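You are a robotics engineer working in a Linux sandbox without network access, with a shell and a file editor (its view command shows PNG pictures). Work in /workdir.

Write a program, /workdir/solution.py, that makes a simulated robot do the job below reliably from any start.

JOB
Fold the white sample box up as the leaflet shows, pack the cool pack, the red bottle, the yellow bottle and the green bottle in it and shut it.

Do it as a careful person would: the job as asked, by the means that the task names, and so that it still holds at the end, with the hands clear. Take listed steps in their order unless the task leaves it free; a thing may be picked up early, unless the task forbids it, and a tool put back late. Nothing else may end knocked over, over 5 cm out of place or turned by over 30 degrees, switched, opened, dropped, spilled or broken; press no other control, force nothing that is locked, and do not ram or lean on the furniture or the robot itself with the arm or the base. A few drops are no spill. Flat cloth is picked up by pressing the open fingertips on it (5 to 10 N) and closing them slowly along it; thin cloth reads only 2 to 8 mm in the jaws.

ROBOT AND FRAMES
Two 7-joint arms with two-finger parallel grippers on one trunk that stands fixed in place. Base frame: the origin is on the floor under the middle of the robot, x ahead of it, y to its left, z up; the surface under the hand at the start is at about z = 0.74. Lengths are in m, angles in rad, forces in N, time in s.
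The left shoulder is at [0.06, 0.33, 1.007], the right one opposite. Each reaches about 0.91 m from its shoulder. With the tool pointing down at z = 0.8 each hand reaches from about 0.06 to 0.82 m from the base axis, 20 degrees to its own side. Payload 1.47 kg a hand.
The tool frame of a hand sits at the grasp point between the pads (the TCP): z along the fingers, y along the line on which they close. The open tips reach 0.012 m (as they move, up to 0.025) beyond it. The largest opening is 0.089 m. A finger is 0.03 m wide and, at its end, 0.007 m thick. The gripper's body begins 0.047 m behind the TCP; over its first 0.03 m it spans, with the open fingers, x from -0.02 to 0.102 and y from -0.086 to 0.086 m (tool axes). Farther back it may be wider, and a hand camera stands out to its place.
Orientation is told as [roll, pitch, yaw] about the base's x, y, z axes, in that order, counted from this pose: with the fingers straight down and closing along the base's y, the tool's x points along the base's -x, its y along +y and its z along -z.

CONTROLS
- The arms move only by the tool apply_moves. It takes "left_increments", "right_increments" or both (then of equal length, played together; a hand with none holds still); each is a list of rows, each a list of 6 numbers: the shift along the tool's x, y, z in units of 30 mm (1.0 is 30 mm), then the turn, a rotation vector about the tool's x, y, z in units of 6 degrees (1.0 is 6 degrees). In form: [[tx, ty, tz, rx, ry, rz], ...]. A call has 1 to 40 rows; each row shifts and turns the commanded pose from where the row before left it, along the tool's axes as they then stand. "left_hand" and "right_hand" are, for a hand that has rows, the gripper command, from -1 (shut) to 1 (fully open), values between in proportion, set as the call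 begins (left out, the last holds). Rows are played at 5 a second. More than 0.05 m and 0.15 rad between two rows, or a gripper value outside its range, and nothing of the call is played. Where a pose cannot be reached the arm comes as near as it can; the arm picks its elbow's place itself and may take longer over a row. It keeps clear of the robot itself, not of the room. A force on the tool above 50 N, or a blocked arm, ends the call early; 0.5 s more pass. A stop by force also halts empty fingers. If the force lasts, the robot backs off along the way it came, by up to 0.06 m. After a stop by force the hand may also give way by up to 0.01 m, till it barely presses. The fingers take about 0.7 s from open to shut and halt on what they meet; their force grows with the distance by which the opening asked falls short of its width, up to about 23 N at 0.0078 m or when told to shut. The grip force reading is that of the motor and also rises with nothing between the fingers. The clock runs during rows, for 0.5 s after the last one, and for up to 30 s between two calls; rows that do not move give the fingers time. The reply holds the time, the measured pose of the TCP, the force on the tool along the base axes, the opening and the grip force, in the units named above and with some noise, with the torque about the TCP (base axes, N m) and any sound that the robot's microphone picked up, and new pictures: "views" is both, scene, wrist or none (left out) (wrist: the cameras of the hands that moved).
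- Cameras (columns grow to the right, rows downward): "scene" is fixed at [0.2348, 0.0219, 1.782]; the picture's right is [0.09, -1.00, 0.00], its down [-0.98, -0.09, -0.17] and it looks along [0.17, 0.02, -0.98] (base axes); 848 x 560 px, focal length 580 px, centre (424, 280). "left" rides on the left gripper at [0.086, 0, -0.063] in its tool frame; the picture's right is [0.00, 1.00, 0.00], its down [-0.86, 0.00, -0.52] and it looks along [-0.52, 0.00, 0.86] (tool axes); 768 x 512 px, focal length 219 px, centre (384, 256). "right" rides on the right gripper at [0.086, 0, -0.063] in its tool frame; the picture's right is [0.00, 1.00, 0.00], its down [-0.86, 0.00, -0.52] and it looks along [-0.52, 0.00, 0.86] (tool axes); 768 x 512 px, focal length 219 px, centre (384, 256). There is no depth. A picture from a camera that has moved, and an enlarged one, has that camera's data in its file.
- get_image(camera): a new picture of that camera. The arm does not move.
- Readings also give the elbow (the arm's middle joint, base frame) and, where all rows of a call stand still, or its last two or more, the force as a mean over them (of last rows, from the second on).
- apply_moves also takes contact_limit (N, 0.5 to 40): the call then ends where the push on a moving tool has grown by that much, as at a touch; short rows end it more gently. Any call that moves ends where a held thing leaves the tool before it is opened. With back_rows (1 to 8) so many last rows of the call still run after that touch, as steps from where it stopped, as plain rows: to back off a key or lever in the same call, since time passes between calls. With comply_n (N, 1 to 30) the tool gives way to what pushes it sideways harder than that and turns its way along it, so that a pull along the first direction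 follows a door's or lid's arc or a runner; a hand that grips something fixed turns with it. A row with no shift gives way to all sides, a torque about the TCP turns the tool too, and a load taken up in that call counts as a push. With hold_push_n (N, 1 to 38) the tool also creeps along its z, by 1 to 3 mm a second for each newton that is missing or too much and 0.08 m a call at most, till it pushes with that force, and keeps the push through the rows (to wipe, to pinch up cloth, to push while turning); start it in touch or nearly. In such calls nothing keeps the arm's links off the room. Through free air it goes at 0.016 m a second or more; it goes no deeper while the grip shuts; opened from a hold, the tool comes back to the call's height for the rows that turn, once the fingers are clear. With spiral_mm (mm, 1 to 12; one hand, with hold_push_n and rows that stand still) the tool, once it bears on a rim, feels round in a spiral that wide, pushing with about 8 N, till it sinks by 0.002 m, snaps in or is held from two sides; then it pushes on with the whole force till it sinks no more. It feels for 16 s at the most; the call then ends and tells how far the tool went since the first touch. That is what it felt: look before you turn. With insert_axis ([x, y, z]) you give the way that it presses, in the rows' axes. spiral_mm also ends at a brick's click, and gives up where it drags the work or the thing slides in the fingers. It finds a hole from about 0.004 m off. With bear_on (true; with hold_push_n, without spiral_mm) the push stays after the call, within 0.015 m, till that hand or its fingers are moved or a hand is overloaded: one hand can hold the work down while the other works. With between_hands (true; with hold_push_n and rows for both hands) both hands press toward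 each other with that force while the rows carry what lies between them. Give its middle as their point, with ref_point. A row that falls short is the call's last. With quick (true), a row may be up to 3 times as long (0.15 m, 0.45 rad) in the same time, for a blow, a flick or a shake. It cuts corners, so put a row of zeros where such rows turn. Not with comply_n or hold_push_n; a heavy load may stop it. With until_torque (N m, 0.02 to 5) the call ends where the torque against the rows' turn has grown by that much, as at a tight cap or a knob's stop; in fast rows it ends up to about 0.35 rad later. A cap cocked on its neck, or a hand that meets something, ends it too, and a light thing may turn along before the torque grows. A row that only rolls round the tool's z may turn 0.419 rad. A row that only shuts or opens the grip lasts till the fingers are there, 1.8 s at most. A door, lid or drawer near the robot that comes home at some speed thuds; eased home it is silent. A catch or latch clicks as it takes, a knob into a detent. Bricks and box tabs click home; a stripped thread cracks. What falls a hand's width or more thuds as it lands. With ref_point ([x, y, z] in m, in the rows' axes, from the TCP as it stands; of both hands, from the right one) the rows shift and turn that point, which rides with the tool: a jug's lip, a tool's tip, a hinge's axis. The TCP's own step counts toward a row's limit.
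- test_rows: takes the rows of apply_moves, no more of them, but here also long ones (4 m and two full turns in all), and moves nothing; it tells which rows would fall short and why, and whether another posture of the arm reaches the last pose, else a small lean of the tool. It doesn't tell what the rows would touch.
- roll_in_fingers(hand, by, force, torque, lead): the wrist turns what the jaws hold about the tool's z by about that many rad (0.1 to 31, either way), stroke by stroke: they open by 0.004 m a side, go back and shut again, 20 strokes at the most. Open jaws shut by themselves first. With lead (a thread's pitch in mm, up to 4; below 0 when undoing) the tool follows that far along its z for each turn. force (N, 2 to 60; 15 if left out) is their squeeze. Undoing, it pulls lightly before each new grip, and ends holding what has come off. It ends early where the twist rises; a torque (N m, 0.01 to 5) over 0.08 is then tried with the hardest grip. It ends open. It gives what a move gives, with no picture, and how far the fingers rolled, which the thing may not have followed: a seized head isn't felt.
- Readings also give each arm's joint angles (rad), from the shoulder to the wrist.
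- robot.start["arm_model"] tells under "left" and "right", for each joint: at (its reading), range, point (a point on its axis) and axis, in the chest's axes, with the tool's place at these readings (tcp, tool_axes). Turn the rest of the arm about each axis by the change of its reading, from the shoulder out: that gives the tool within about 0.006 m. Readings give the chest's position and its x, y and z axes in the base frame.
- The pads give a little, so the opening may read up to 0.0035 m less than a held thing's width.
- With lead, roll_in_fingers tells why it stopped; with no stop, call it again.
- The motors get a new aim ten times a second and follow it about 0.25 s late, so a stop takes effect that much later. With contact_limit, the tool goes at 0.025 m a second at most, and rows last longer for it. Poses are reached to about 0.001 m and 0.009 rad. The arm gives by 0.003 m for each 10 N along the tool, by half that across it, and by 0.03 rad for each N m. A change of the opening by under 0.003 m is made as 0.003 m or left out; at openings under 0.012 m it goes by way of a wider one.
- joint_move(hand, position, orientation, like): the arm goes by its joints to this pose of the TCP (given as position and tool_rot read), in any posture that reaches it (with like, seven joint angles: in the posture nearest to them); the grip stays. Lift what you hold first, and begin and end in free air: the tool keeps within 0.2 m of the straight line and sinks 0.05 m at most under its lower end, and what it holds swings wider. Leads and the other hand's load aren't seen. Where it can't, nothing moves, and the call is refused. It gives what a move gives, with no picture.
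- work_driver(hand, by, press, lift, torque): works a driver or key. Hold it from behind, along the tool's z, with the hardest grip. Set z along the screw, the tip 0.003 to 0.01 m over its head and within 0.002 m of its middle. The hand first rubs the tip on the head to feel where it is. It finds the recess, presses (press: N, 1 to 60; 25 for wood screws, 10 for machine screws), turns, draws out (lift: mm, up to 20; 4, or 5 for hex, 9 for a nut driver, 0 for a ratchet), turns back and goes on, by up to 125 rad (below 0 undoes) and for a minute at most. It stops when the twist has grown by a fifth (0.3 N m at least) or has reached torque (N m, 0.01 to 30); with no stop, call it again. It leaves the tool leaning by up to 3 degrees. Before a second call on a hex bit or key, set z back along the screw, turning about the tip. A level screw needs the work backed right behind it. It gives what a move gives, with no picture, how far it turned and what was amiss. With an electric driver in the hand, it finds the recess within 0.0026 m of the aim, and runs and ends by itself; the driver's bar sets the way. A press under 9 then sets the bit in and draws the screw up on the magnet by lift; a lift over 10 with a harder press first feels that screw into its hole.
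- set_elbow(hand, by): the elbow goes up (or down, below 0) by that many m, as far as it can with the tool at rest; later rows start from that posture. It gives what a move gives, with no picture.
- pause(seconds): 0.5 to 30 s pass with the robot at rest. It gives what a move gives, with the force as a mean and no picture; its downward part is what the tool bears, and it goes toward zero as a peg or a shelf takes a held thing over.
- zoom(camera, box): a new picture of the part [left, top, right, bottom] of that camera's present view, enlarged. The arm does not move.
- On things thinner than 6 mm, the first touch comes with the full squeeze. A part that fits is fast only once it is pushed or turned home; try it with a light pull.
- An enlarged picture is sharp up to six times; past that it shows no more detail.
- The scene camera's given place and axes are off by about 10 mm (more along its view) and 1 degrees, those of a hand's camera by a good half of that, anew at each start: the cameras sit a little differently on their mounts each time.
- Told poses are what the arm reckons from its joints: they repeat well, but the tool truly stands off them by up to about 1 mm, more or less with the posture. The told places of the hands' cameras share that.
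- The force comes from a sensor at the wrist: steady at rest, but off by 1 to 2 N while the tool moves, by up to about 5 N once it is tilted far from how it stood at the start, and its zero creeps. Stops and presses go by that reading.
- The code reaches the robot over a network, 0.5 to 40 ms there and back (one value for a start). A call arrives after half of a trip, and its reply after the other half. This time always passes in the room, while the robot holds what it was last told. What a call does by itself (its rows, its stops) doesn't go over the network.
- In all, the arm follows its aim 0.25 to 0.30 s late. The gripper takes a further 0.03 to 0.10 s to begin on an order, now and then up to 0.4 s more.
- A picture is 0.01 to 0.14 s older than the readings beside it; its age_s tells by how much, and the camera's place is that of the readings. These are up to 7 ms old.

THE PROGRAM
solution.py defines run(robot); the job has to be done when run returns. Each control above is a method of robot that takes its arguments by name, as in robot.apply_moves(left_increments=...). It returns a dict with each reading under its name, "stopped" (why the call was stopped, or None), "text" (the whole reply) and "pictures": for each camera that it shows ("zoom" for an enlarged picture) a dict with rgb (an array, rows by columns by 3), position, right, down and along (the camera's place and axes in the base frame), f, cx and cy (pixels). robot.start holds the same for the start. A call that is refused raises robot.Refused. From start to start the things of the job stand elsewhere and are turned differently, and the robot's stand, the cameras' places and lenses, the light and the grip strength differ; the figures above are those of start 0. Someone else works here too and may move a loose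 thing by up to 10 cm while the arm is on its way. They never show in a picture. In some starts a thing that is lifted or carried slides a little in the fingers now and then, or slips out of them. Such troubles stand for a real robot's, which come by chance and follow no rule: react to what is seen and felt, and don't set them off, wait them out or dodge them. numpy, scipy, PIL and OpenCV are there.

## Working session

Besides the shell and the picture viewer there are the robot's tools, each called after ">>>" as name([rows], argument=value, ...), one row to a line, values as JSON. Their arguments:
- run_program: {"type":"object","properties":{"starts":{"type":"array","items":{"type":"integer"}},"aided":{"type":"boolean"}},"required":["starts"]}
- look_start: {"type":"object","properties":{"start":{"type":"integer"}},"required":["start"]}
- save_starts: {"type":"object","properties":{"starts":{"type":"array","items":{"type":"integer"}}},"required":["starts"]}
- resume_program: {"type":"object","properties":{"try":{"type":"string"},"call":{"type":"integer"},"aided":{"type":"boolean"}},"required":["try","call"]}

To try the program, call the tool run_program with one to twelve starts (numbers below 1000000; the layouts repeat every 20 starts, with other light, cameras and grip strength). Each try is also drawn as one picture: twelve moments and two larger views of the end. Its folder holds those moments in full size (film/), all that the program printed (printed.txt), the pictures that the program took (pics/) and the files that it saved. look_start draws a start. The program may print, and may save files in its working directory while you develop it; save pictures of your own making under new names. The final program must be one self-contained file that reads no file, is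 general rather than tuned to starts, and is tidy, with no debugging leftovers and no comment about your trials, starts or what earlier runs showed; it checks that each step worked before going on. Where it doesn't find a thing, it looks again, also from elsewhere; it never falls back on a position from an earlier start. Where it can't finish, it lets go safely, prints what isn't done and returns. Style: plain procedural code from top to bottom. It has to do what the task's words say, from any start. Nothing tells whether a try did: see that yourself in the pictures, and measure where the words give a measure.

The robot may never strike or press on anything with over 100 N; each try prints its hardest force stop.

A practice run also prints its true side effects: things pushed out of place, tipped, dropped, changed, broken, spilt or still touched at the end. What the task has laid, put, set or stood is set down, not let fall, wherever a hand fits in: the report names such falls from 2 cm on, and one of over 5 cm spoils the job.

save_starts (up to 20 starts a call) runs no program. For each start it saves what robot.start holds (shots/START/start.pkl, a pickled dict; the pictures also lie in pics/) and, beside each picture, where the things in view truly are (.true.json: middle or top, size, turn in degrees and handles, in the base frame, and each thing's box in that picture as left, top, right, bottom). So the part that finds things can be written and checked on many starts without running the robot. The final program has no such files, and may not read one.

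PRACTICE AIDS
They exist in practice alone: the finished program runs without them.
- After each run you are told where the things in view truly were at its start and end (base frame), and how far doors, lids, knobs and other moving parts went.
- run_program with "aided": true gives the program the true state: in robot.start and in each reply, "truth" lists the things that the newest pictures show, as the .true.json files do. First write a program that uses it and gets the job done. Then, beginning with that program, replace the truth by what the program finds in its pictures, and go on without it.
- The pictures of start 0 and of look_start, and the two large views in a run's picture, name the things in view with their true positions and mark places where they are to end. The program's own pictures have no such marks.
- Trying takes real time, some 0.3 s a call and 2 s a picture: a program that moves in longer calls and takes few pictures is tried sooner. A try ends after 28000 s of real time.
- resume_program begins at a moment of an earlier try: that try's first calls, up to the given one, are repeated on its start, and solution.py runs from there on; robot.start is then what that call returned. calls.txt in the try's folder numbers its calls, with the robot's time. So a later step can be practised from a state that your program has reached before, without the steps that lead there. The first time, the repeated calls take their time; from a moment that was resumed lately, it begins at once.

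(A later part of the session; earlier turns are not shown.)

View /tmp/m2.png

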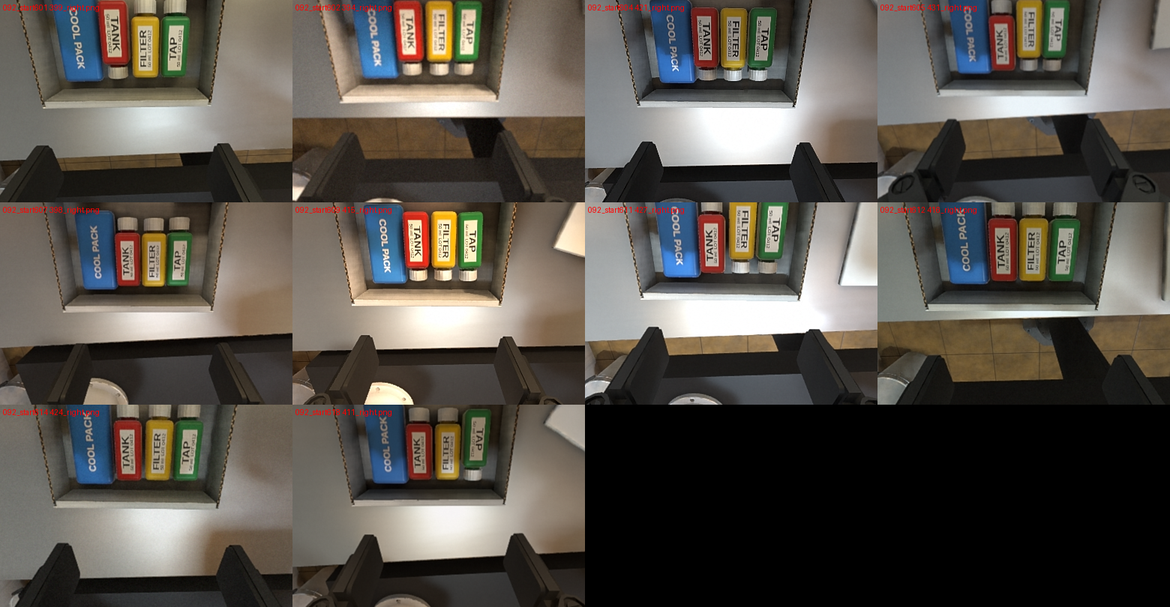

